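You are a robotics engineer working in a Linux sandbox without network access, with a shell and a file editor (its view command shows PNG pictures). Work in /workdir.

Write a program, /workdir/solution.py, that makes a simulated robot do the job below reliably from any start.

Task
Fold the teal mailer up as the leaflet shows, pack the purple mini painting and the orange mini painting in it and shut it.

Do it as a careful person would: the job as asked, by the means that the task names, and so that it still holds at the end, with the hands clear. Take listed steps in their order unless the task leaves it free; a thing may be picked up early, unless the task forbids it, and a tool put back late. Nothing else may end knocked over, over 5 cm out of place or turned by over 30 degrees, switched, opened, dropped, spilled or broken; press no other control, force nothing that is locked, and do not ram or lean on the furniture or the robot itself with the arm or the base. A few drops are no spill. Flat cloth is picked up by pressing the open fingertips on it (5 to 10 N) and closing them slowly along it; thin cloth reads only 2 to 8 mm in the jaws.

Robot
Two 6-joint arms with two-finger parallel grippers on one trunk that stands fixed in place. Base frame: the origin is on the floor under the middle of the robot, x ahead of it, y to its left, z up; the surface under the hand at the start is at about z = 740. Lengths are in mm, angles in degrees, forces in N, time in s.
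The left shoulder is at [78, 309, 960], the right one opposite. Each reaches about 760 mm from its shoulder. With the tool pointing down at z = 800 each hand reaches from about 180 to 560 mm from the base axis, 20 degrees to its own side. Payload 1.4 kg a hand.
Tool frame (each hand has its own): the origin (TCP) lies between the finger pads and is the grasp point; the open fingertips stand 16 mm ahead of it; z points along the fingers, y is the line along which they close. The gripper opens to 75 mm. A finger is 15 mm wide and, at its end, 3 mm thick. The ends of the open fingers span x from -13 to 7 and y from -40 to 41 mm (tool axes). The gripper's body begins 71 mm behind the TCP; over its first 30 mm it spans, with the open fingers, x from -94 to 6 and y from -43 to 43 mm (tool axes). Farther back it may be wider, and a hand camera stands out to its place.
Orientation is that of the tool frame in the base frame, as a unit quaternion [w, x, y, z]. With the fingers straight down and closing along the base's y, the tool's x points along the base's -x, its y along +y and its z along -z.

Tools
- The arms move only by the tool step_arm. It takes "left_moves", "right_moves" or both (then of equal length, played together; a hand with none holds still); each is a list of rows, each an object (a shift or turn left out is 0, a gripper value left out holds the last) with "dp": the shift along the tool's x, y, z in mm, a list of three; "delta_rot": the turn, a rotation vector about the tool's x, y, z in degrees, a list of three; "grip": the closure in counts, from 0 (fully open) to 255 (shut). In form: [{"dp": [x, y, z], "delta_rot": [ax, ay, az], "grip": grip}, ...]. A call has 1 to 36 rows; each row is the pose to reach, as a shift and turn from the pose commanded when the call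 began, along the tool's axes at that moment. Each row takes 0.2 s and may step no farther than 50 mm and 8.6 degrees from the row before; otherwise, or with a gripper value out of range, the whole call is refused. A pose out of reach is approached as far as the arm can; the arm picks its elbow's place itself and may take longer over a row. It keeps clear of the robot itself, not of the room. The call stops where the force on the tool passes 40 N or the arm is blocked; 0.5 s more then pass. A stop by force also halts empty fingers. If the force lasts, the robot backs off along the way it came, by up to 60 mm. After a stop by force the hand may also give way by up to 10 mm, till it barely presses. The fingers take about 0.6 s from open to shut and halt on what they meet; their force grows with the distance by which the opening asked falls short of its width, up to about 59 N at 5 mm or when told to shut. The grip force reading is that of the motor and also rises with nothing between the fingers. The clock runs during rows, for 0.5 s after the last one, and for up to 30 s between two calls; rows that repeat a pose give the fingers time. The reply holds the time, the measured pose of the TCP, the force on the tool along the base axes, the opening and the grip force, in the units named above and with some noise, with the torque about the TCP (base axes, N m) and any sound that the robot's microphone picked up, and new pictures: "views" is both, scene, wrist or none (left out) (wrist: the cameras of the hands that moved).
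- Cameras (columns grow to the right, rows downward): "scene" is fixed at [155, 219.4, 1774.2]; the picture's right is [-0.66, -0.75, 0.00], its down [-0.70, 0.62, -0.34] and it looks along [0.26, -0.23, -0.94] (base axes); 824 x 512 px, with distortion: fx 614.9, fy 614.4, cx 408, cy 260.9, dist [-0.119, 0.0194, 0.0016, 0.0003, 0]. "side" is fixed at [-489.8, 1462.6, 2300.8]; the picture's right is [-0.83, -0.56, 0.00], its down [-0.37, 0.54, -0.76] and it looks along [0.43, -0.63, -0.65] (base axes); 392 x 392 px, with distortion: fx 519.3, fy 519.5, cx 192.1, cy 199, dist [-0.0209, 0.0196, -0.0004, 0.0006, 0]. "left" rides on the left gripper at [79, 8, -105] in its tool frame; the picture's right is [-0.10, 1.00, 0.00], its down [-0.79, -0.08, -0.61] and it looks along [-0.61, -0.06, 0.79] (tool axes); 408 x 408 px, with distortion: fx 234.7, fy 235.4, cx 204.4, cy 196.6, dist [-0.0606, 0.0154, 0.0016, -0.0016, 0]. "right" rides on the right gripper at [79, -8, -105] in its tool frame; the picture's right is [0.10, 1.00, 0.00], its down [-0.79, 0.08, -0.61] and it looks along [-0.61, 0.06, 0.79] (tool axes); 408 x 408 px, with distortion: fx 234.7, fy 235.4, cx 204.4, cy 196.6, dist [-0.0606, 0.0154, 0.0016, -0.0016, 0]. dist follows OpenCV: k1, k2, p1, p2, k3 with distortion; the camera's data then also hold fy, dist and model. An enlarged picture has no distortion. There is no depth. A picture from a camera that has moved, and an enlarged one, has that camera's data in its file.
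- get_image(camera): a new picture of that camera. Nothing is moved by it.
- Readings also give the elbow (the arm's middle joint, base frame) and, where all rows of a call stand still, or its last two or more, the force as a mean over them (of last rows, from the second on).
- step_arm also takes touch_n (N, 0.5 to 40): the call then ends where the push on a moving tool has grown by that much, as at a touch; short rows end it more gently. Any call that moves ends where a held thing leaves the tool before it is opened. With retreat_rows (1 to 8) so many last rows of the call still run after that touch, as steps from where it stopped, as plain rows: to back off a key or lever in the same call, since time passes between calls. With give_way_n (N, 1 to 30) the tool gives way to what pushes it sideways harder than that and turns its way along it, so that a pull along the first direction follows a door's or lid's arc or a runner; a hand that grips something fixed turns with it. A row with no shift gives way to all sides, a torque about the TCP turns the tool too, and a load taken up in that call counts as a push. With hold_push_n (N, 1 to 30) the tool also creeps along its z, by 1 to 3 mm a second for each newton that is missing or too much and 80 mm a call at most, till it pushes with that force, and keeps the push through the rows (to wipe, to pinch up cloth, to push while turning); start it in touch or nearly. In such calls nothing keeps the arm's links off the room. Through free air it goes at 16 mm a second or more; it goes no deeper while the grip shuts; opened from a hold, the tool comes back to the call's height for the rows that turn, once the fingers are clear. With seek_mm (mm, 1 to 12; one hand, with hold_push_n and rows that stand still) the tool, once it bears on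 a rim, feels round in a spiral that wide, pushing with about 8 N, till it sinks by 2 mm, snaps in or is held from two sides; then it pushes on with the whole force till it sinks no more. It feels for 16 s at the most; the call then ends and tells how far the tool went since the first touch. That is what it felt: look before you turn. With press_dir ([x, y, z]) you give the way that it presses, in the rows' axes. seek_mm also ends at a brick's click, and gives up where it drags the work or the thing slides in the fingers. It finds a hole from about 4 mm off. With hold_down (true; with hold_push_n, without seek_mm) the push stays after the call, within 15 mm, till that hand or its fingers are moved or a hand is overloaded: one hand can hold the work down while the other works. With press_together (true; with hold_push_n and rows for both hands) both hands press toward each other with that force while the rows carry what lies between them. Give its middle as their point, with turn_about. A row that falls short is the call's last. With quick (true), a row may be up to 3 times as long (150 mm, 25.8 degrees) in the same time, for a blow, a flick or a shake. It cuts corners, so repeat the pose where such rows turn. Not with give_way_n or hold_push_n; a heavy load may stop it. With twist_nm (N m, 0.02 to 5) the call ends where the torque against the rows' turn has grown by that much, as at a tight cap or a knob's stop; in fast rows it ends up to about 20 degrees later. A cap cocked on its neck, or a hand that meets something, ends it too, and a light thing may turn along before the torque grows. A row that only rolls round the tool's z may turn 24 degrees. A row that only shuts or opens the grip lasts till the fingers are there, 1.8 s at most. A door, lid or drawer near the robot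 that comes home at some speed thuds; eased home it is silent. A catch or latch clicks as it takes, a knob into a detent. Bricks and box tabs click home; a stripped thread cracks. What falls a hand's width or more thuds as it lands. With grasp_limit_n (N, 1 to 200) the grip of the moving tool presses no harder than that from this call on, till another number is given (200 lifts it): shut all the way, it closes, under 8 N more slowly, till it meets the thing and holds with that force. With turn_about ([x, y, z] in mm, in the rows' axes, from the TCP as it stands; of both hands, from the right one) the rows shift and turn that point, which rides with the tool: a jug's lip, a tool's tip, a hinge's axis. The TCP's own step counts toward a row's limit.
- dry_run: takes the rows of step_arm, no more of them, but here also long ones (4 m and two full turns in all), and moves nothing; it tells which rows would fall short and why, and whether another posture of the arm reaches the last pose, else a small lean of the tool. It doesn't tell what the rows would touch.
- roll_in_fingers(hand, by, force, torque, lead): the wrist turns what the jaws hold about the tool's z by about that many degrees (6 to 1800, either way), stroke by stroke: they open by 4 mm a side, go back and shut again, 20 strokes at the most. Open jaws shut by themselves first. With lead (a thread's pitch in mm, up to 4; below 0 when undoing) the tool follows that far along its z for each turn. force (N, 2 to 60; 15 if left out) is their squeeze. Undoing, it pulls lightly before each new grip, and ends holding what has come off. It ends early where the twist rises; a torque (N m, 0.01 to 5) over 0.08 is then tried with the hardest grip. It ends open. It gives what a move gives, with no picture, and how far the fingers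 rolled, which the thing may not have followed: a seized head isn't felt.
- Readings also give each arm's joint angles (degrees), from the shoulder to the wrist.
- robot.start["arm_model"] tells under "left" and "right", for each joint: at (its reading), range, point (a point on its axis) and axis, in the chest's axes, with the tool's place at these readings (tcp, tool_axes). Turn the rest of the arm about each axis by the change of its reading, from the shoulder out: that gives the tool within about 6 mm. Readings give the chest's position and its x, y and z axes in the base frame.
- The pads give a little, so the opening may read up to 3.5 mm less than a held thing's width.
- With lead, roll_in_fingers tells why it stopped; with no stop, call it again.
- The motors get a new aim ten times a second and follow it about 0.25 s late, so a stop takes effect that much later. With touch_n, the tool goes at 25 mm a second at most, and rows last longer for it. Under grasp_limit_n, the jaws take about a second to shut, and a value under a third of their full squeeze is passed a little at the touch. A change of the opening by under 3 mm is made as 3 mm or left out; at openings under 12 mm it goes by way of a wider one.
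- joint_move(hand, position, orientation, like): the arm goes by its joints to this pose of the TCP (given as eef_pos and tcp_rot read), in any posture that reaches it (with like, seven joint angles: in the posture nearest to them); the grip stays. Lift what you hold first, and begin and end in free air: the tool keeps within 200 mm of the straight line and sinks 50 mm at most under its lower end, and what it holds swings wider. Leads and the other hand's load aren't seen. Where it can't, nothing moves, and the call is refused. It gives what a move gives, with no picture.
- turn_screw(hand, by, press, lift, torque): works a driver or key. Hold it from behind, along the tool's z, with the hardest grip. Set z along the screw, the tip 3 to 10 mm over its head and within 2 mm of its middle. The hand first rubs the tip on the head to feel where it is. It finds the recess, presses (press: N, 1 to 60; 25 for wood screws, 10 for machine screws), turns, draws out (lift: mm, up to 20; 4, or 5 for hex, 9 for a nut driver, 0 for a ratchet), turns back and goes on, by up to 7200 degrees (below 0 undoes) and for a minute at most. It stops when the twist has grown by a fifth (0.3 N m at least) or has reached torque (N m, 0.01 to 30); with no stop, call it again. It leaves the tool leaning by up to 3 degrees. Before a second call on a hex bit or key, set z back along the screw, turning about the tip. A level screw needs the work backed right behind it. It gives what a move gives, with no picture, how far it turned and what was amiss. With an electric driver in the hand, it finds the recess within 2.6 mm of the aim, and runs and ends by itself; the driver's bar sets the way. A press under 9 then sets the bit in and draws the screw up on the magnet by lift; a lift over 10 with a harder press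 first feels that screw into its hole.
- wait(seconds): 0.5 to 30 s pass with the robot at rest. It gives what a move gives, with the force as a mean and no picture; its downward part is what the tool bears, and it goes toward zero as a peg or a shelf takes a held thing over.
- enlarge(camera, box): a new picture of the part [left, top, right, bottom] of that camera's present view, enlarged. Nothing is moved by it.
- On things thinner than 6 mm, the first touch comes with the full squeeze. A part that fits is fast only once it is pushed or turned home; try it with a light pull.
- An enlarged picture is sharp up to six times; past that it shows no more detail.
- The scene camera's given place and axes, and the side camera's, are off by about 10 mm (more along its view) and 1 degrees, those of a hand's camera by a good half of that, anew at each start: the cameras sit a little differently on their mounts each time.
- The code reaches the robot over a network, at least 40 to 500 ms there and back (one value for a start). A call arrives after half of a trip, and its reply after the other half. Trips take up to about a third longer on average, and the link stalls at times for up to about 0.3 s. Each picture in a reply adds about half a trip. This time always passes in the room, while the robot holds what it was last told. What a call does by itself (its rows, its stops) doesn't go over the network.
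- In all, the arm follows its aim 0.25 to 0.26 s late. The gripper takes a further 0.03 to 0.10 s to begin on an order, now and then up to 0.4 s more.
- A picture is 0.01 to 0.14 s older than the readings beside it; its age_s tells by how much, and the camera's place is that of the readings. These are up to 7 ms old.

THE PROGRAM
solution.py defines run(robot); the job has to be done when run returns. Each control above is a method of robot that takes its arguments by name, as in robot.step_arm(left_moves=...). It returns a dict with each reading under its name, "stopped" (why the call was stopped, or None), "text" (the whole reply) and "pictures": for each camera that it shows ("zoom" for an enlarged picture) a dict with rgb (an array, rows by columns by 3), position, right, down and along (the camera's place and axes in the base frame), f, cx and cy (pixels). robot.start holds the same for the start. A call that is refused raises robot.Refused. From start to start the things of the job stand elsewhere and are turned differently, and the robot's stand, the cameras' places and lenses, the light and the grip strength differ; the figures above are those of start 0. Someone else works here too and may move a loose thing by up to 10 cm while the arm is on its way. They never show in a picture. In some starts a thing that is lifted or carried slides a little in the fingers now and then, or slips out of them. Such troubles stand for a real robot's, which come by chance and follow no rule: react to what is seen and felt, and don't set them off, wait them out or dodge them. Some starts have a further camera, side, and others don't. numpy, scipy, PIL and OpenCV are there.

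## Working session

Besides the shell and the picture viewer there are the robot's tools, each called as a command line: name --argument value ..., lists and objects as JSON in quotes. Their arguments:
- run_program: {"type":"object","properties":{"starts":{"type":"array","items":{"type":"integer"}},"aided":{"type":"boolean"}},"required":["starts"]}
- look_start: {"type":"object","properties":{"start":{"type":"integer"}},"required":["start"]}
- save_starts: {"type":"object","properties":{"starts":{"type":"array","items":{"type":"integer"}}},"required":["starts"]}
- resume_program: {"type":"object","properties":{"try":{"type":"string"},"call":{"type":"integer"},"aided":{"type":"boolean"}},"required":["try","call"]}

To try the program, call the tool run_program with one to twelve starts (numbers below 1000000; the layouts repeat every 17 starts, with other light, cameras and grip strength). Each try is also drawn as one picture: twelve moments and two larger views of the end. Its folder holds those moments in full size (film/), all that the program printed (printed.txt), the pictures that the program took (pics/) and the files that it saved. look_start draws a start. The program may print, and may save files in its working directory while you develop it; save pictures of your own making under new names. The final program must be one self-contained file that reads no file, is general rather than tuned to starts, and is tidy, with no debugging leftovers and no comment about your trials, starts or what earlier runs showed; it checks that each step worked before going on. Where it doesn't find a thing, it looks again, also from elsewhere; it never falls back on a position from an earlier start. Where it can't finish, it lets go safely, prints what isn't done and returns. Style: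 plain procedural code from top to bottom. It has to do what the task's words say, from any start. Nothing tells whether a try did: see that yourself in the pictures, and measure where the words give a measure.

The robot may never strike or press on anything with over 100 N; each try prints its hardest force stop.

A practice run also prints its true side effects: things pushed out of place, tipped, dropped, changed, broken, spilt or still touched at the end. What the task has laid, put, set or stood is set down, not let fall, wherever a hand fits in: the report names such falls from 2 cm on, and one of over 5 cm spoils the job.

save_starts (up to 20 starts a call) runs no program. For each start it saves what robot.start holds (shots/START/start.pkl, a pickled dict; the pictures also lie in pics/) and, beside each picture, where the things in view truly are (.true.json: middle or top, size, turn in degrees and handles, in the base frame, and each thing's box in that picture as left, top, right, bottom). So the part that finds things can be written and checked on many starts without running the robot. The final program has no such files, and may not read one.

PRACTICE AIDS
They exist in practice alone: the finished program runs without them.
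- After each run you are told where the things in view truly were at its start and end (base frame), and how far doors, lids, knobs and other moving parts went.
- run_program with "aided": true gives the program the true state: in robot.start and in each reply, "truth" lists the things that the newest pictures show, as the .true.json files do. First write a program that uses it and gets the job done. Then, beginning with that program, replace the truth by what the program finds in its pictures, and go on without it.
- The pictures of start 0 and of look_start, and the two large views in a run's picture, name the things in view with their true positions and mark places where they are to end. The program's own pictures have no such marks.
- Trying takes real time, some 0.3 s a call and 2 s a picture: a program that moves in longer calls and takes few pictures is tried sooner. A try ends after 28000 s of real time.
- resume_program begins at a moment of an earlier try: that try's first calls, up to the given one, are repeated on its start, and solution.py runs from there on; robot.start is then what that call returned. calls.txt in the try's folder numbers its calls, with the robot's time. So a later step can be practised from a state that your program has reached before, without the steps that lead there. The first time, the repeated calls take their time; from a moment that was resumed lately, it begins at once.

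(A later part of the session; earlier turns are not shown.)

```bash
cd /workdir/runs; for s in 3 6; do echo "#### $s"; sed 's/\[[0-9]*:F[^]]*\]/./g' 074_start$s/log.txt | cut -c1-220 | tail -40; done
```

```text
#### 3
== ck s0 46 t73
===== finding the mailer real 51 cpu 9 {'near': np.float64(90.0), 'far': np.float64(615.0), 'right': np.float64(-475.0)}
== ck s1 65 t96
===== laying the purple painting aside real 67 cpu 10 
== ck s2 86 t120
===== laying the orange painting aside real 84 cpu 10 
trying again, as the left arm can't reach a waypoint
  >> right hand out of reach, approached as far as the arm can: row 16 (row 16: the arm would meet the robot's body; short by 8.0 mm and 1.0 degrees)
trying again, as a move was cut short: out of reach
stopped, as the left arm can't reach a waypoint
not done: laying the blank out; lifting the back wall; folding the front wall up; folding the back wall up; folding the right ears in; folding the left ears in; locking the right side; locking the left side; packing the 
#### 6
== ck s0 46 t69
===== finding the mailer real 54 cpu 10 {'near': np.float64(255.0), 'far': np.float64(765.0), 'right': np.float64(-485.0)}
== ck s1 67 t93
===== laying the purple painting aside real 71 cpu 10 
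== ck s2 85 t116
===== laying the orange painting aside real 87 cpu 10 
   t129 l [105.3 128.1   2.4] e[8.2 7.5 2.4] o0.0/33.9 r [-112.3  124.7    4. ] e[-15.4   3.8   4. ] o0.0/34.5
  slid ((97, 122), (-97, 122)) 4 [416.   84.1  13.6] [443.9 139.5  49. ]
   t142 l [104.9 127.    2.3] e[8.7 5.9 2.3] o0.0/34.6 r [-110.9  122.7    4. ] e[-13.1   4.    4. ] o0.0/35.1
  slid ((97, 122), (-97, 122)) 4 [416.6  83.4  14.2] [438.8  89.8  19.9]
  >> the right forearm leant on something, up to 8 N
   t164 l [-113.9  131.6    1.3] e[-16.1   9.4   1.3] o0.0/34.5 r [144.8 -68.2   2.3] e[ 1.8 -4.1  2.3] o0.0/34.7
trying again, as the mailer was not found
trying again, as the mailer was not found
stopped, as the mailer was not found
not done: laying the blank out; lifting the back wall; folding the front wall up; folding the back wall up; folding the right ears in; folding the left ears in; locking the right side; locking the left side; packing the 
```

```bash
cd /workdir/runs; for s in 0 11; do echo "#### $s"; sed 's/\[[0-9]*:F[^]]*\]/./g' 074_start$s/log.txt | cut -c1-200 | sed -n '/laying the blank out/,$p'; done
```

```text
#### 0
===== laying the blank out real 108 cpu 10 
  see [345.8  28.6 -90.6] {'back': 0, 'right back ear': 0}
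  T161 seen box [348.0, 27.0, 742.0] -91.0 0 
   t189 r [81.3 81.3  2.6] e[-0.8  0.1 -0.4] o50.7/6.8
   t202 r [80.9 80.9  3. ] e[-1.1 -0.4  0. ] o49.1/8.9
  T202 pinch box [348.0, 30.0, 742.0] -90.0 0 RBE=36
  see [344.6  31.  -90.2] {'back': 0, 'right back ear': 13}
  T217 seen box [348.0, 30.0, 742.0] -90.0 0 RBE=14
  >> stopped in row 9 (right hand): the held thing left the tool; the commanded pose is now the measured one
   t236 r [94.3 93.1 18.4] e[-3.4  1.1  8.9] o2.6/19.1
  T236 grip box [346.0, 53.0, 742.0] -90.0 0 RBE=29
   t248 r [97.3 63.6 39.9] e[-0.4 -6.8  4.8] o2.9/20.9
  T248 held box [347.0, 53.0, 741.0] -93.0 0 BW=50 RBE=28
  T255 rest box [347.0, 53.0, 742.0] -91.0 0 BW=23 RBE=18
  see [344.2  53.8 -90.4] {'back': 23, 'right back ear': 18}
  T260 seen box [347.0, 53.0, 742.0] -91.0 0 BW=23 RBE=18
   t287 r [74.5 96.9  2.4] e[ 1.5 -1.3 -2.6] o74.9/0.0
  T287 in box [347.0, 53.0, 741.0] -91.0 0 BW=23 RBE=20
............   t307 r [81.2 50.2 40.6] e[ 8.2 -3.  -8.6] o74.9/0.1 l [-18.9 -12.    4.4] e[ 3.1 -2.   1.4] o0.0/41.1
  T307 held box [341.0, 55.0, 741.0] -94.0 0 BW=96 L=-4 RBE=19 RLW=-22
  T318 rest box [342.0, 55.0, 741.0] -93.0 0 BW=49 RBE=18 RLW=-10
  see [339.6  55.3 -93.3] {'back': 49, 'right back ear': 19}
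  T328 seen box [342.0, 55.0, 741.0] -93.0 0 BW=49 RBE=18 RLW=-10
== ck s4 180 t328
===== lifting the back wall real 248 cpu 12 
  see [339.   55.3 -93.3] {'front': 0, 'back': 49, 'right back ear': 19}
  T330 seen box [342.0, 55.0, 741.0] -93.0 0 BW=49 RBE=18 RLW=-10
  see [392.  19. -90.] {'front': -1, 'back': 48}
  T352 seen box [394.0, 18.0, 741.0] -90.0 0 BW=48 RBE=18 RLW=-10
   t377 r [ 71.9 -52.3   3.4] e[-0.9  0.5  0.4] o58.0/7.2
   t397 r [ 73.2 -51.4   4.2] e[0.5 1.4 1.2] o57.7/10.7
  T397 pinch box [398.0, 19.0, 741.0] -89.0 0 BW=48 FW=42 RBE=18 RLW=-10
  see [394.2  19.1 -89.1] {'front': 16, 'back': 47, 'right back ear': 19}
  T408 seen box [398.0, 19.0, 741.0] -89.0 0 BW=48 FW=17 RBE=18 RLW=-10
   t438 r [  69.2 -102.6    1.4] e[ 0.4  5.3 -0.6] o74.6/0.1
  T438 in box [398.0, 19.0, 741.0] -89.0 0 BW=48 FW=18 RBE=18 RFE=28 RLW=-10
...................   t469 r [ 75.4 -41.7  19.6] e[  5.4 -21.4 -12.3] o74.9/1.6 l [-23.8  39.4   5.2] e[1.2 9.4 2.2] o0.0/39.8
  T469 held box [408.0, 17.0, 741.0] -83.0 0 BW=47 FW=95 RBE=18 RFE=12 RLW=-10
  T480 rest box [408.0, 17.0, 741.0] -83.0 0 BW=47 FW=55 RBE=18 RFE=12 RLW=-10
  see [405.7  17.4 -83.1] {'front': 55, 'back': 47, 'right back ear': 19}
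  T494 seen box [408.0, 17.0, 741.0] -83.0 0 BW=47 FW=55 RBE=18 RFE=12 RLW=-10
   t526 r [ 70.4 -99.2  25.1] e[ 1.3 -5.1 -7.9] o74.9/0.0
  T526 in box [408.0, 17.0, 741.0] -83.0 0 BW=47 FW=55 RBE=18 RFE=12 RLW=-10
...............   t550 r [ 76.7 -39.7  19. ] e[  6.7 -19.4 -12.9] o74.9/1.1 l [-23.7  37.1   5.3] e[1.3 7.1 2.3] o0.0/42.4
  T550 held box [418.0, 15.0, 741.0] -77.0 0 BW=46 FW=101 RBE=18 RFE=11 RLW=-10
  T560 rest box [418.0, 15.0, 741.0] -77.0 0 BW=46 FW=59 RBE=18 RFE=11 RLW=-10
  see [415.2  15.6 -76.6] {'front': 59, 'back': 46, 'right back ear': 19}
  T575 seen box [418.0, 15.0, 741.0] -77.0 0 BW=46 FW=59 RBE=18 RFE=11 RLW=-10
   t606 r [ 69.9 -96.7  30.9] e[-1.6 -6.3 -4.9] o74.9/0.1
  T606 in box [418.0, 15.0, 741.0] -77.0 0 BW=46 FW=59 RBE=18 RFE=11 RLW=-10
.................   t632 r [ 75.5 -37.2  18. ] e[  5.5 -16.8 -13.9] o74.9/1.4 l [-22.2  37.    5.2] e[2.8 7.  2.2] o0.0/41.3
  T632 held box [430.0, 14.0, 741.0] -69.0 0 BW=46 FW=103 RBE=18 RFE=8 RLW=-10
  T643 rest box [430.0, 14.0, 741.0] -69.0 0 BW=46 FW=62 RBE=18 RFE=9 RLW=-10
  see [427.2  14.6 -69.4] {'front': 89, 'back': 46, 'right back ear': 20}
  T657 seen box [430.0, 14.0, 741.0] -69.0 0 BW=46 FW=62 RBE=18 RFE=9 RLW=-10
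== ck s5 346 t657
===== folding the front wall up real 561 cpu 17 
  see [427.1  15.7 -69.4] {'back': 46, 'right back ear': 19}
  T659 seen box [430.0, 14.0, 741.0] -69.0 0 BW=46 FW=62 RBE=18 RFE=9 RLW=-10
trying again, as the right hand missed the card
  see [440.3  21.9 -67.7] {'back': 45, 'right back ear': 19}
  T689 seen box [443.0, 21.0, 742.0] -68.0 0 BW=45 FW=49 RBE=18 RFE=9 RLW=-10
trying again, as the right hand missed the card
  see [440.8  21.4 -67.8] {'back': 45, 'right back ear': 20}
  T719 seen box [443.0, 21.0, 742.0] -68.0 0 BW=45 FW=49 RBE=18 RFE=9 RLW=-10
stopped, as the right hand missed the card
not done: folding the back wall up; folding the right ears in; folding the left ears in; locking the right side; locking the left side; packing the purple painting; packing the orange painting; foldin
#### 11
===== laying the blank out real 117 cpu 12 
  see [347.4  30.9 -91. ] {'back': 0, 'right back ear': 1}
  T168 seen box [339.0, 23.0, 742.0] -92.0 0 
   t198 r [81.2 80.   5.7] e[1.9 0.2 2.7] o53.2/10.2
   t212 r [81.7 77.6  6.1] e[ 2.4 -2.3  3.1] o49.1/7.9
  T212 pinch box [339.0, 26.0, 742.0] -92.0 0 RBE=35
  see [345.3  34.6 -90.3] {'back': 0, 'right back ear': 15}
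  T226 seen box [339.0, 26.0, 742.0] -92.0 0 RBE=14
   t244 r [93.3 92.2 16.9] e[-4.4  0.2  7.4] o2.4/22.0
  T244 grip box [336.0, 47.0, 743.0] -91.0 0 RBE=29
   t256 r [97.7 65.2 36.5] e[-0.  -5.2  1.4] o2.7/22.3
  T256 held box [336.0, 45.0, 741.0] -93.0 0 BW=51 RBE=30
  T262 rest box [337.0, 46.0, 742.0] -91.0 0 BW=24 RBE=18
  see [345.9  53.1 -89.8] {'back': 24, 'right back ear': 18}
  T266 seen box [337.0, 46.0, 742.0] -91.0 0 BW=24 RBE=18
   t294 r [73.2 97.4  4.6] e[ 0.2 -0.7 -0.7] o74.8/0.4
  T294 in box [337.0, 46.0, 741.0] -91.0 0 BW=24 RBE=22
...........   t313 r [83.  54.9 42. ] e[10.   1.7 -7.1] o75.1/1.1 l [-25.8 -12.    4.2] e[-3.8 -2.   1.2] o0.0/39.6
  T313 held box [335.0, 46.0, 742.0] -92.0 0 BW=97 L=-4 RBE=18 RLW=-19
  T324 rest box [336.0, 46.0, 741.0] -92.0 0 BW=51 RBE=18 RLW=-7
  see [344.7  53.9 -90.5] {'back': 51, 'right back ear': 18}
  T334 seen box [336.0, 46.0, 741.0] -92.0 0 BW=51 RBE=18 RLW=-7
== ck s4 184 t334
===== lifting the back wall real 258 cpu 14 
  see [344.   54.  -90.4] {'front': 0, 'back': 51, 'right back ear': 18}
  T336 seen box [336.0, 46.0, 741.0] -92.0 0 BW=51 RBE=18 RLW=-7
  see [388.8  18.9 -89.7] {'front': 0, 'back': 50}
  T359 seen box [379.0, 11.0, 741.0] -91.0 0 BW=50 RBE=18 RLW=-7
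   t385 r [ 73.2 -53.7   5.8] e[ 1.2 -0.8  2.8] o62.9/6.1
   t406 r [ 73.4 -55.2   6.9] e[ 1.4 -2.3  3.9] o59.1/9.7
  T406 pinch box [380.0, 10.0, 742.0] -90.0 0 BW=50 FW=43 RBE=18 RLW=-7
  >> stopped in row 11 (right hand): the held thing left the tool; the commanded pose is now the measured one
  see [388.7  18.5 -89.3] {'front': 17, 'back': 49, 'right back ear': 19}
  T419 seen box [380.0, 11.0, 741.0] -90.0 0 BW=49 FW=18 RBE=18 RLW=-7
   t449 r [  68.6 -105.3   -0.3] e[  9.5 -11.   -2.3] o74.0/0.0
  T449 in box [393.0, 43.0, 741.0] -104.0 0 BW=48 FW=20 RBE=18 RLW=-7
...............   t477 r [ 75.6 -12.3  28.4] e[ 5.6  8.1 -3.6] o74.8/0.0 l [-43.1  46.5   6.5] e[-18.1  16.5   3.5] o0.0/39.5
  T477 held box [394.0, 43.0, 741.0] -104.0 0 BW=48 FW=22 RBE=18 RFE=23 RLW=-7
  T487 rest box [393.0, 40.0, 741.0] -104.0 0 BW=48 FW=22 RBE=18 RFE=23 RLW=-7
  see [ 401.1   49.1 -102.9] {'front': 24, 'back': 47, 'right back ear': 19}
  T502 seen box [393.0, 40.0, 741.0] -104.0 0 BW=48 FW=22 RBE=18 RFE=23 RLW=-7
  see [387.3  15.4 -89.4] {'front': 22, 'back': 49}
  T525 seen box [377.0, 8.0, 741.0] -90.0 0 BW=48 FW=22 RBE=18 RFE=23 RLW=-7
  >> right hand out of reach, approached as far as the arm can: row 1 (row 1: the arm would meet the robot's body; short by 3.0 mm and 0.0 degrees)
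trying again, as a move was cut short: out of reach
  >> right hand out of reach, approached as far as the arm can: row 1 (row 1: the arm would meet the robot's body; short by 16.0 mm and 0.0 degrees)
while freeing the right hand, a move was cut short: out of reach
  see [399.4  12.3 -83.1] {'front': 22, 'back': 2, 'right back ear': 14}
  T577 seen box [403.0, 2.0, 781.0] -84.0 43 BW=46 FW=21 RBE=18 RFE=24 RLW=-7
  LACK right 86 0 83 clamp
trying again, as the right arm can't reach a waypoint
  see [399.7  12.7 -83.1] {'front': 22, 'back': 2, 'right back ear': 14}
  T605 seen box [403.0, 2.0, 781.0] -84.0 43 BW=46 FW=21 RBE=18 RFE=24 RLW=-7
  LACK right 87 0 82 clamp
stopped, as the right arm can't reach a waypoint
not done: folding the front wall up; folding the back wall up; folding the right ears in; folding the left ears in; locking the right side; locking the left side; packing the purple painting; packing 
```

View /workdir/runs/074_start2/film.png

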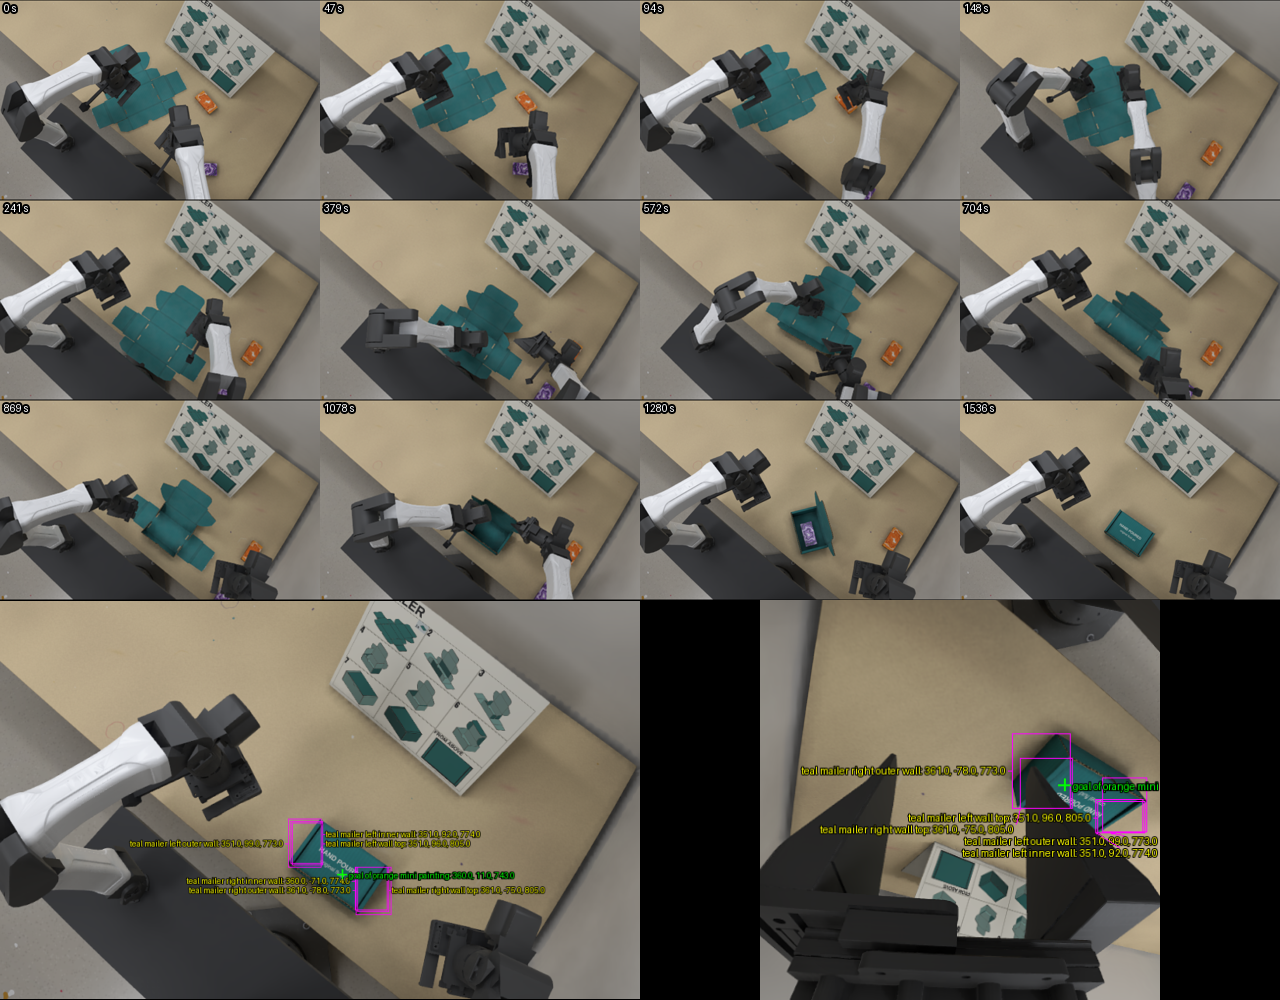

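```bash
cd /workdir/runs; for s in 2; do echo "#### $s"; sed 's/\[[0-9]*:F[^]]*\]/./g' 074_start$s/log.txt | grep -v " seen box\|== ck" | cut -c1-190 ; done
```

```text
#### 2
===== finding the mailer real 45 cpu 8 {'near': np.float64(225.0), 'far': np.float64(590.0), 'right': np.float64(-440.0)}
===== laying the purple painting aside real 62 cpu 8 
===== laying the orange painting aside real 77 cpu 9 
   t127 l [-149.8   72.1    3. ] e[-5.3  5.8  3. ] o0.0/39.7 r [149.9 -70.    0.5] e[ 6.2 -8.7  0.5] o0.0/42.3
  slid ((-144, 64), (144, -64)) 9 [294.9  80.1 -69. ] [386.5 119.2 -33. ]
   t153 l [-113.8  126.5    0.4] e[-16.9   1.6   0.4] o0.0/39.3 r [106.4 124.6   2. ] e[9.3 1.1 2. ] o0.0/41.7
  slid ((-97, 122), (97, 122)) 13 [305.  20. -90.] [308.1  27.7 -82.8]
   t176 l [-110.7  120.8    0.9] e[-13.8  -1.3   0.9] o0.0/39.8 r [109.  121.5  -0.8] e[11.9 -0.4 -0.8] o0.0/42.3
  slid ((-97, 122), (97, 122)) 13 [305.  20. -90.] [288.9  28.2 -84.6]
   t190 l [-110.6  121.     1. ] e[-13.5  -0.9   1. ] o0.0/39.7 r [110.  120.   -0.7] e[13.1 -2.1 -0.7] o0.0/42.8
  slid ((-97, 122), (97, 122)) 13 [305.  20. -90.] [288.4  28.7 -84.5]
   t204 l [-109.3  119.8    1. ] e[-11.9  -1.7   1. ] o0.0/39.2 r [108.7 120.6  -0.6] e[12.  -0.8 -0.6] o0.0/42.0
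  slid ((-97, 122), (97, 122)) 13 [305.  20. -90.] [286.9  28.4 -84.1]
   t218 l [-110.7  120.7    1.1] e[-12.7   0.2   1.1] o0.0/39.6 r [104.  117.4  -0.7] e[ 8.1 -3.6 -0.7] o0.0/42.5
  slid ((-97, 122), (97, 122)) 13 [305.  20. -90.] [301.5  20.5 -87.8]
===== laying the blank out real 173 cpu 14 
  see [302.6  22.8 -88. ] {'back': 0, 'right back ear': 1}
   t262 r [79.8 81.6  1.7] e[-1.3  0.1 -1.3] o53.6/5.7
   t277 r [81.2 80.8  2.8] e[ 0.1 -0.7 -0.2] o48.9/8.5
  T277 pinch box [298.0, 26.0, 742.0] -86.0 0 RBE=42
  see [301.8  24.1 -87.5] {'back': 0, 'right back ear': 19}
  >> stopped in row 9 (right hand): the held thing left the tool; the commanded pose is now the measured one
   t307 r [96.7 93.5 15.8] e[-1.   1.5  6.4] o2.3/23.0
  T307 grip box [295.0, 42.0, 742.0] -86.0 0 RBE=31
   t319 r [98.5 63.1 38.8] e[ 0.8 -7.3  3.6] o2.6/24.2
  T319 held box [292.0, 43.0, 741.0] -87.0 0 BW=51 RBE=30
  T324 rest box [294.0, 43.0, 742.0] -86.0 0 BW=24 RBE=22
  see [299.   39.6 -87. ] {'back': 24, 'right back ear': 22}
   t352 r [73.2 97.   3.7] e[ 0.2 -1.1 -1.5] o75.0/0.0
  T352 in box [294.0, 43.0, 741.0] -86.0 0 BW=24 RBE=22
...........   t370 r [79.4 55.3 44. ] e[ 6.4  2.1 -5.1] o75.0/0.2 l [-26.1 -10.8   4.6] e[-4.1 -0.8  1.6] o0.0/42.1
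  T370 held box [293.0, 43.0, 742.0] -86.0 0 BW=97 RBE=22 RLW=-16
  T380 rest box [293.0, 43.0, 741.0] -86.0 0 BW=50 RBE=22 RLW=-5
  see [297.3  40.  -87.6] {'back': 50, 'right back ear': 22}
===== lifting the back wall real 309 cpu 17 
  see [297.6  40.3 -87.6] {'front': 1, 'back': 50, 'right back ear': 22}
  see [391.4  18.8 -89.8] {'front': -1, 'back': 49}
   t434 r [ 71.3 -54.1   2.4] e[-1.4 -0.9 -0.6] o62.5/7.1
   t454 r [ 72.8 -55.    3.3] e[ 0.1 -1.8  0.3] o58.2/10.5
  T454 pinch box [389.0, 24.0, 741.0] -88.0 0 BW=48 FW=41 RBE=22 RLW=-5
  see [392.2  18.2 -89.4] {'front': 16, 'back': 48, 'right back ear': 23}
   t490 r [  70.4 -103.6   -0.2] e[ 3.9  0.7 -2.2] o75.0/0.1
  T490 in box [389.0, 24.0, 741.0] -88.0 0 BW=48 FW=18 RBE=22 RFE=26 RLW=-5
...................   t519 r [ 77.5 -39.9  15.7] e[  7.5 -19.6 -16.2] o75.0/0.4 l [-23.8  39.3   6.2] e[1.2 9.3 3.2] o0.0/37.0
  T519 held box [400.0, 20.0, 741.0] -81.0 0 BW=48 FW=98 RBE=22 RFE=8 RLW=-5
  T528 rest box [400.0, 20.0, 741.0] -81.0 0 BW=48 FW=57 RBE=22 RFE=8 RLW=-5
  see [404.9  16.8 -82.6] {'front': 57, 'back': 47, 'right back ear': 20}
   t572 r [ 70.3 -99.4  29.5] e[ 0.4 -4.3 -5. ] o74.8/0.1
  T572 in box [400.0, 20.0, 741.0] -81.0 0 BW=48 FW=57 RBE=22 RFE=8 RLW=-5
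...............   t594 r [ 70.5 -28.8  28.7] e[ 0.5 -8.4 -3.2] o74.8/0.1 l [-24.1  31.6   6.1] e[0.9 1.6 3.1] o0.0/36.8
  T594 held box [402.0, 20.0, 741.0] -80.0 0 BW=47 FW=138 LFE=-6 RBE=22 RFE=-6 RLW=-5
  T603 rest box [402.0, 20.0, 742.0] -80.0 0 BW=47 FW=81 RBE=22 RLW=-5
  see [405.9  13.4 -81.7] {'front': 81, 'back': 47, 'right back ear': 23}
===== folding the front wall up real 530 cpu 22 
  see [405.4  16.1 -81.7] {'back': 47, 'right back ear': 21}
  see [368.3  15.1 -90.1] {'front': 79, 'back': 46}
   t661 r [104.  136.4  50.3] e[-0.  -2.4 -4.8] o0.0/37.3
  T661 in box [365.0, 21.0, 742.0] -89.0 0 BW=47 FW=80 RBE=22 RLW=-5
...........   t686 r [ 62.8 -24.6  69.8] e[4.4 2.1 1.7] o0.0/37.4 l [-145.1  -40.7    4.3] e[ 0.9 -0.7  1.3] o0.0/42.1
  T686 held box [364.0, 21.0, 742.0] -89.0 0 BW=125 FW=79 LBE=-5 L=9 RBE=-4
  T695 rest box [364.0, 21.0, 742.0] -89.0 0 BW=79 FW=79 RBE=4
  see [368.4  16.2 -90.5] {'back': 80, 'right back ear': 3}
===== folding the back wall up real 610 cpu 24 
  see [368.4  16.1 -90.5] {'front': 80, 'back': 80, 'right back ear': 3, 'right front ear': 0}
.........  T742 rest box [364.0, 21.0, 742.0] -89.0 0 BW=62 FW=79 RBE=85
.........  T766 rest box [364.0, 21.0, 742.0] -89.0 0 BW=62 FW=68 RBE=85 RFE=89
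  see [368.3  16.3 -90.5] {'front': 68, 'back': 62, 'right back ear': 84, 'right front ear': 87}
===== folding the right ears in real 687 cpu 26 
  see [368.6  15.5 -89.8] {'front': 67, 'back': 63, 'left back ear': -1, 'left front ear': 0}
.........  T830 rest box [364.0, 21.0, 742.0] -89.0 0 BW=59 FW=68 LBE=94 RBE=85 RFE=89
..........  T855 rest box [364.0, 21.0, 742.0] -89.0 0 BW=60 FW=68 LBE=94 LFE=94 RBE=85 RFE=89
  see [368.5  14.8 -90. ] {'front': 67, 'back': 60, 'left back ear': 93, 'left front ear': 91}
===== folding the left ears in real 770 cpu 28 
  see [368.2  16.5 -90.6] {'front': 68, 'back': 60}
   t904 r [ 90.2  48.8 117.8] e[ 1.1  3.7 -0.8] o0.0/41.9
  T904 held box [366.0, 21.0, 744.0] -89.0 2 BW=92 FW=92 LBE=94 LFE=94 L=5 RBE=85 RFE=89
  see [370.   16.9 -90.7] {'front': 82, 'back': 80}
   t937 l [-78.6  68.5 153.8] e[ 0.2  1.4 -1.1] o2.3/29.2
  T937 tipped box [367.0, 22.0, 753.0] -89.0 7 BW=84 FW=82 LBE=94 LFE=94 LOW=6 RBE=85 RFE=89
..........   t955 r [ 61.7 -14.8  89.5] e[ 3.6  0.2 -2.2] o57.6/0.0
  T955 passed box [368.0, 23.0, 741.0] -89.0 0 BW=84 FW=82 LBE=94 LFE=94 LOW=6 RBE=105 RFE=100 RIW=11 ROW=92 RWTp=36
.........   t966 r [ 67.9 -10.6  24.4] e[ 0.7 -0.5  0.2] o26.1/0.8
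  T966 rolled box [368.0, 23.0, 741.0] -89.0 0 BW=86 FW=84 LBE=94 LFE=94 LOW=6 L=8 RBE=89 RFE=90 RIW=73 ROW=89 RWTp=90
   t971 r [ 86.2 -10.5  22.6] e[ 1.2 -2.5  1.6] o9.2/23.2
  T971 squeezed box [369.0, 22.0, 742.0] -89.0 0 BW=87 FW=83 LBE=94 LFE=94 LOW=6 L=8 RBE=90 RFE=90 RIW=107 ROW=90 RWTp=73
  >> heard: click, click
   t980 r [ 82.1 -21.4  67.6] e[-3.1  1.1  0.6] o0.0/40.1
  T980 pressed box [369.0, 22.0, 741.0] -89.0 0 BW=87 FW=83 LBE=94 LFE=94 LOW=6 L=7 RBE=90 RFE=90 RIW=99 ROW=90 RWTp=80
  T986 rest box [368.0, 22.0, 741.0] -89.0 0 BW=88 FW=88 LBE=94 LFE=94 LOW=6 RBE=90 RFE=90 RIW=99 ROW=90 RWTp=80
  see [373.6  17.8 -90.8] {}
===== locking the right side real 949 cpu 30 
  see [374.4  16.1 -88.9] {}
  see [368.6  18.7 -89. ] {}
   t1040 r [ 79.1  67.9 151.5] e[ 0.2  0.8 -3.4] o2.3/28.7
  T1040 tipped box [365.0, 21.0, 754.0] -88.0 7 BW=88 FW=88 LBE=94 LFE=94 RBE=90 RFE=90 RIW=99 ROW=90 RWTp=80
..........   t1057 l [-59.4 -13.8  89.8] e[-1.3  1.2 -1.9] o57.6/0.0
  T1057 passed box [361.0, 20.0, 744.0] -87.0 3 BW=88 FW=88 LBE=94 LFE=94 LIW=11 LOW=90 LWTp=45 RBE=90 RFE=90 RIW=99 ROW=90 RWTp=80
..........   t1069 l [-62.7  -8.1  26.4] e[4.5 2.  2.2] o25.4/0.9
  T1069 rolled box [363.0, 22.0, 741.0] -89.0 0 BW=88 FW=88 LBE=90 LFE=90 LIW=62 LOW=89 LWTp=98 RBE=90 RFE=90 RIW=99 ROW=90 RWTp=80
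   t1074 l [-80.1  -8.   25.3] e[4.9 0.  4.3] o15.1/24.5
  T1074 squeezed box [363.0, 22.0, 741.0] -89.0 0 BW=89 FW=88 LBE=91 LFE=91 LIW=99 LOW=90 LWTp=72 RBE=90 RFE=90 RIW=99 ROW=90 RWTp=80
   t1085 l [-79.  -21.4  68.4] e[ 0.1 -1.4  1.4] o0.0/42.5
  T1085 pressed box [357.0, 21.0, 741.0] -88.0 0 BW=88 FW=88 LBE=91 LFE=91 LIW=63 LOW=52 LWTp=56 RBE=90 RFE=90 RIW=99 ROW=90 RWTp=80
  T1092 rest box [357.0, 21.0, 741.0] -88.0 0 BW=88 FW=88 LBE=93 LFE=93 LIW=54 LOW=51 LWTp=56 RBE=90 RFE=90 RIW=99 ROW=90 RWTp=80
  see [360.   13.9 -90.3] {}
   t1120 r [ 79.5  67.2 151. ] e[ 0.7  0.1 -3.9] o2.3/28.4
  T1120 tipped box [357.0, 18.0, 753.0] -89.0 7 BW=88 FW=88 LBE=93 LFE=93 LIW=54 LOW=51 LWTp=56 RBE=90 RFE=90 RIW=99 ROW=90 RWTp=80
..........   t1138 l [-60.5 -17.   84.3] e[-2.4 -2.  -7.4] o58.0/0.1
  T1138 passed box [359.0, 19.0, 742.0] -89.0 0 BW=88 FW=88 LBE=93 LFE=93 LIW=54 LOW=79 LWTp=56 RBE=90 RFE=90 RIW=99 ROW=90 RWTp=80
.....  >> stopped in row 2 (left hand): the held thing left the tool; the commanded pose is now the measured one
....   t1150 l [-65.5 -10.4  24.1] e[ 1.8 -0.3 -0.1] o25.4/0.6
  T1150 rolled box [361.0, 20.0, 742.0] -90.0 0 BW=90 FW=90 LBE=89 LFE=89 LIW=82 LOW=89 LWTp=80 RBE=90 RFE=90 RIW=99 ROW=90 RWTp=80
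   t1155 l [-84.5  -8.5  22.4] e[ 0.5 -0.5  1.4] o9.1/26.7
  T1155 squeezed box [363.0, 18.0, 742.0] -90.0 0 BW=90 FW=90 LBE=90 LFE=90 LIW=107 LOW=90 LWTp=73 RBE=90 RFE=90 RIW=99 ROW=90 RWTp=80
  >> heard: click, click
   t1164 l [-83.5 -19.   68.8] e[-0.1  1.5  1.8] o0.0/41.1
  T1164 pressed box [362.0, 19.0, 742.0] -90.0 0 BW=90 FW=90 LBE=90 LFE=90 LIW=97 LOW=90 LWTp=82 RBE=90 RFE=90 RIW=99 ROW=90 RWTp=80
  T1170 rest box [362.0, 19.0, 741.0] -90.0 0 BW=90 FW=90 LBE=90 LFE=90 LIW=97 LOW=90 LWTp=82 RBE=90 RFE=90 RIW=99 ROW=90 RWTp=80
  see [366.4  12.6 -90.7] {}
===== locking the left side real 1245 cpu 31 
  see [366.   14.2 -90.8] {}
  >> right hand out of reach, approached as far as the arm can: row 1 (row 1: the arm would meet the other arm; short by 15.0 mm and 1.0 degrees)
trying again, as a move was cut short: out of reach
  >> right hand out of reach, approached as far as the arm can: row 1 (row 1: the arm would meet the other arm; short by 22.0 mm and 1.0 degrees)
while freeing the right hand, a move was cut short: out of reach
  >> left hand out of reach, approached as far as the arm can: row 1 (row 1: the arm would meet the other arm; short by 9.0 mm and 1.0 degrees)
while freeing the left hand, a move was cut short: out of reach
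  >> right hand out of reach, approached as far as the arm can: row 1 (row 1: the arm would meet the other arm; short by 38.0 mm and 1.0 degrees)
while freeing the right hand, a move was cut short: out of reach
  see [ 371.1   15.  -128.1] {}
  in hand (array([  12. ,   -2.5, -740. ]), np.float64(359.73752097925683), np.float64(3.0850025481715564))
  in_box (array([  13.4,   -4.2, -740. ]), np.float64(179.57992562168954), np.float64(1.8235254451768124))
  T1254 packed box [366.0, 20.0, 741.0] -127.0 0 BW=90 FW=90 LBE=90 LFE=90 LIW=97 LOW=90 LWTp=82 RBE=90 RFE=90 RIW=99 ROW=90 RWTp=80
  packed True
===== packing the purple painting real 1306 cpu 33 
  see [ 369.7   14.8 -127.8] {}
  in hand (array([  12.4,   -4.1, -740. ]), np.float64(180.25918785773763), np.float64(6.923962672706589))
  in_box (array([  15.6,   -4.3, -740. ]), np.float64(180.09076903470637), np.float64(1.4177163510833641))
  T1311 packed box [366.0, 20.0, 741.0] -127.0 0 BW=90 FW=90 LBE=90 LFE=90 LIW=97 LOW=90 LWTp=82 RBE=90 RFE=90 RIW=99 ROW=90 RWTp=80
  packed True
===== packing the orange painting real 1348 cpu 34 
  see [ 369.9   15.8 -128.1] {'lid': 0, 'flap': 1, 'right wing': -2, 'left wing': 1}
  see [366.2  21.  -90.4] {}
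............   t1369 r [ 39.7  41.1 122.3] e[2.4 2.9 1.3] o0.0/42.0
  T1369 held box [362.0, 24.0, 742.0] -89.0 0 BW=90 FW=89 LBE=90 LFE=90 LIW=97 LOW=90 LWTp=82 RBE=90 RFE=90 RIW=99 RLW=165 ROW=90 RWTp=80
  T1373 rest box [362.0, 24.0, 742.0] -89.0 0 BW=90 FW=89 LBE=90 LFE=90 LIW=97 LOW=90 LWTp=82 RBE=90 RFE=90 RIW=99 RLW=96 ROW=90 RWTp=80
...........   t1394 r [ 26.7  18.  158.2] e[ 1.7  3.6 -3.8] o0.0/42.0
  T1394 held box [360.0, 25.0, 742.0] -90.0 0 BW=90 FW=89 LBE=90 LFE=90 LIW=97 LOW=90 LWTp=82 RBE=90 RFE=90 RIW=99 RLW=96 ROW=90 RWTp=80 TF=117
  T1398 rest box [361.0, 25.0, 742.0] -90.0 0 BW=90 FW=90 LBE=90 LFE=90 LIW=97 LOW=90 LWTp=82 RBE=90 RFE=90 RIW=99 RLW=96 ROW=90 RWTp=80 TF=68
  see [364.9  19.8 -91.7] {'lid': 0, 'flap': 69, 'right wing': 98, 'left wing': 0}
.............   t1445 l [-39.4  42.7 123.6] e[-2.4  3.7  2.6] o0.0/39.5
  T1445 held box [362.0, 25.0, 741.0] -91.0 0 BW=90 FW=90 LBE=90 LFE=90 LIW=97 LLW=154 LOW=90 LWTp=82 L=-5 RBE=90 RFE=90 RIW=99 RLW=96 ROW=90 RWTp=80 TF=67
  T1449 rest box [362.0, 25.0, 742.0] -91.0 0 BW=89 FW=90 LBE=90 LFE=90 LIW=97 LLW=90 LOW=90 LWTp=82 L=-5 RBE=90 RFE=90 RIW=99 RLW=96 ROW=90 RWTp=80 TF=67
  see [360.5   6.2 -88.5] {'lid': -3, 'flap': 70, 'right wing': 97, 'left wing': 89}
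===== folding the wings and the flap in real 1609 cpu 37 
  see [360.    7.3 -88.1] {'lid': -4}
   t1480 l [ -8.5  61.1 170.7] e[-0.5 -0.4  5.7] o35.9/0.4
  T1480 astride box [356.0, 10.0, 741.0] -87.0 0 BW=89 FW=90 LBE=90 LFE=90 LIW=97 LLW=89 LOW=90 LWTp=82 RBE=90 RFE=90 RIW=96 RLW=96 ROW=90 RWTp=83 TF=108
........   t1489 l [ -7.3 -13.4 114.1] e[ 0.7 -5.6 -3.3] o36.1/2.3
  T1489 54 box [356.0, 10.0, 741.0] -87.0 0 BW=91 FW=90 LBE=90 LFE=90 LIW=97 LLW=89 LOW=90 LWTp=82 L=56 RBE=90 RFE=90 RIW=96 RLW=96 ROW=90 RWTp=83 TF=112
..   t1492 l [ -7.9 -13.3 104.6] e[ 0.1 -0.7  4. ] o37.8/2.9
  T1492 66 box [357.0, 10.0, 741.0] -87.0 0 BW=91 FW=90 LBE=90 LFE=90 LIW=97 LLW=89 LOW=90 LWTp=82 L=62 RBE=90 RFE=90 RIW=96 RLW=96 ROW=90 RWTp=83 TF=116
.....   t1498 l [-10.3 -48.2  74.6] e[-2.3 -6.4 -6.9] o54.7/1.1
  T1498 83 box [356.0, 11.0, 741.0] -87.0 0 BW=91 FW=89 LBE=90 LFE=90 LIW=97 LLW=89 LOW=90 LWTp=82 L=85 RBE=90 RFE=90 RIW=96 RLW=89 ROW=90 RWTp=83 TF=94
  T1504 rest box [356.0, 11.0, 741.0] -87.0 0 BW=91 FW=89 LBE=90 LFE=90 LIW=97 LLW=89 LOW=90 LWTp=82 L=85 RBE=90 RFE=90 RIW=96 RLW=89 ROW=90 RWTp=83 TF=94
  see [359.8   7.  -88.1] {'lid': 86}
   t1528 r [  1.7 -46.8  62.2] e[ 1.7 -0.8 -5.8] o0.0/42.7
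  T1528 pressed box [356.0, 11.0, 741.0] -87.0 0 BW=91 FW=89 LBE=90 LFE=90 LIW=97 LLW=89 LOW=90 LWTp=82 L=91 RBE=90 RFE=90 RIW=96 RLW=89 ROW=90 RWTp=83 TF=88
  T1532 rest box [356.0, 11.0, 741.0] -87.0 0 BW=91 FW=89 LBE=90 LFE=90 LIW=97 LLW=89 LOW=90 LWTp=82 L=91 RBE=90 RFE=90 RIW=96 RLW=89 ROW=90 RWTp=83 TF=88
===== shutting the lid real 1685 cpu 38 
the mailer is folded, packed and shut
```

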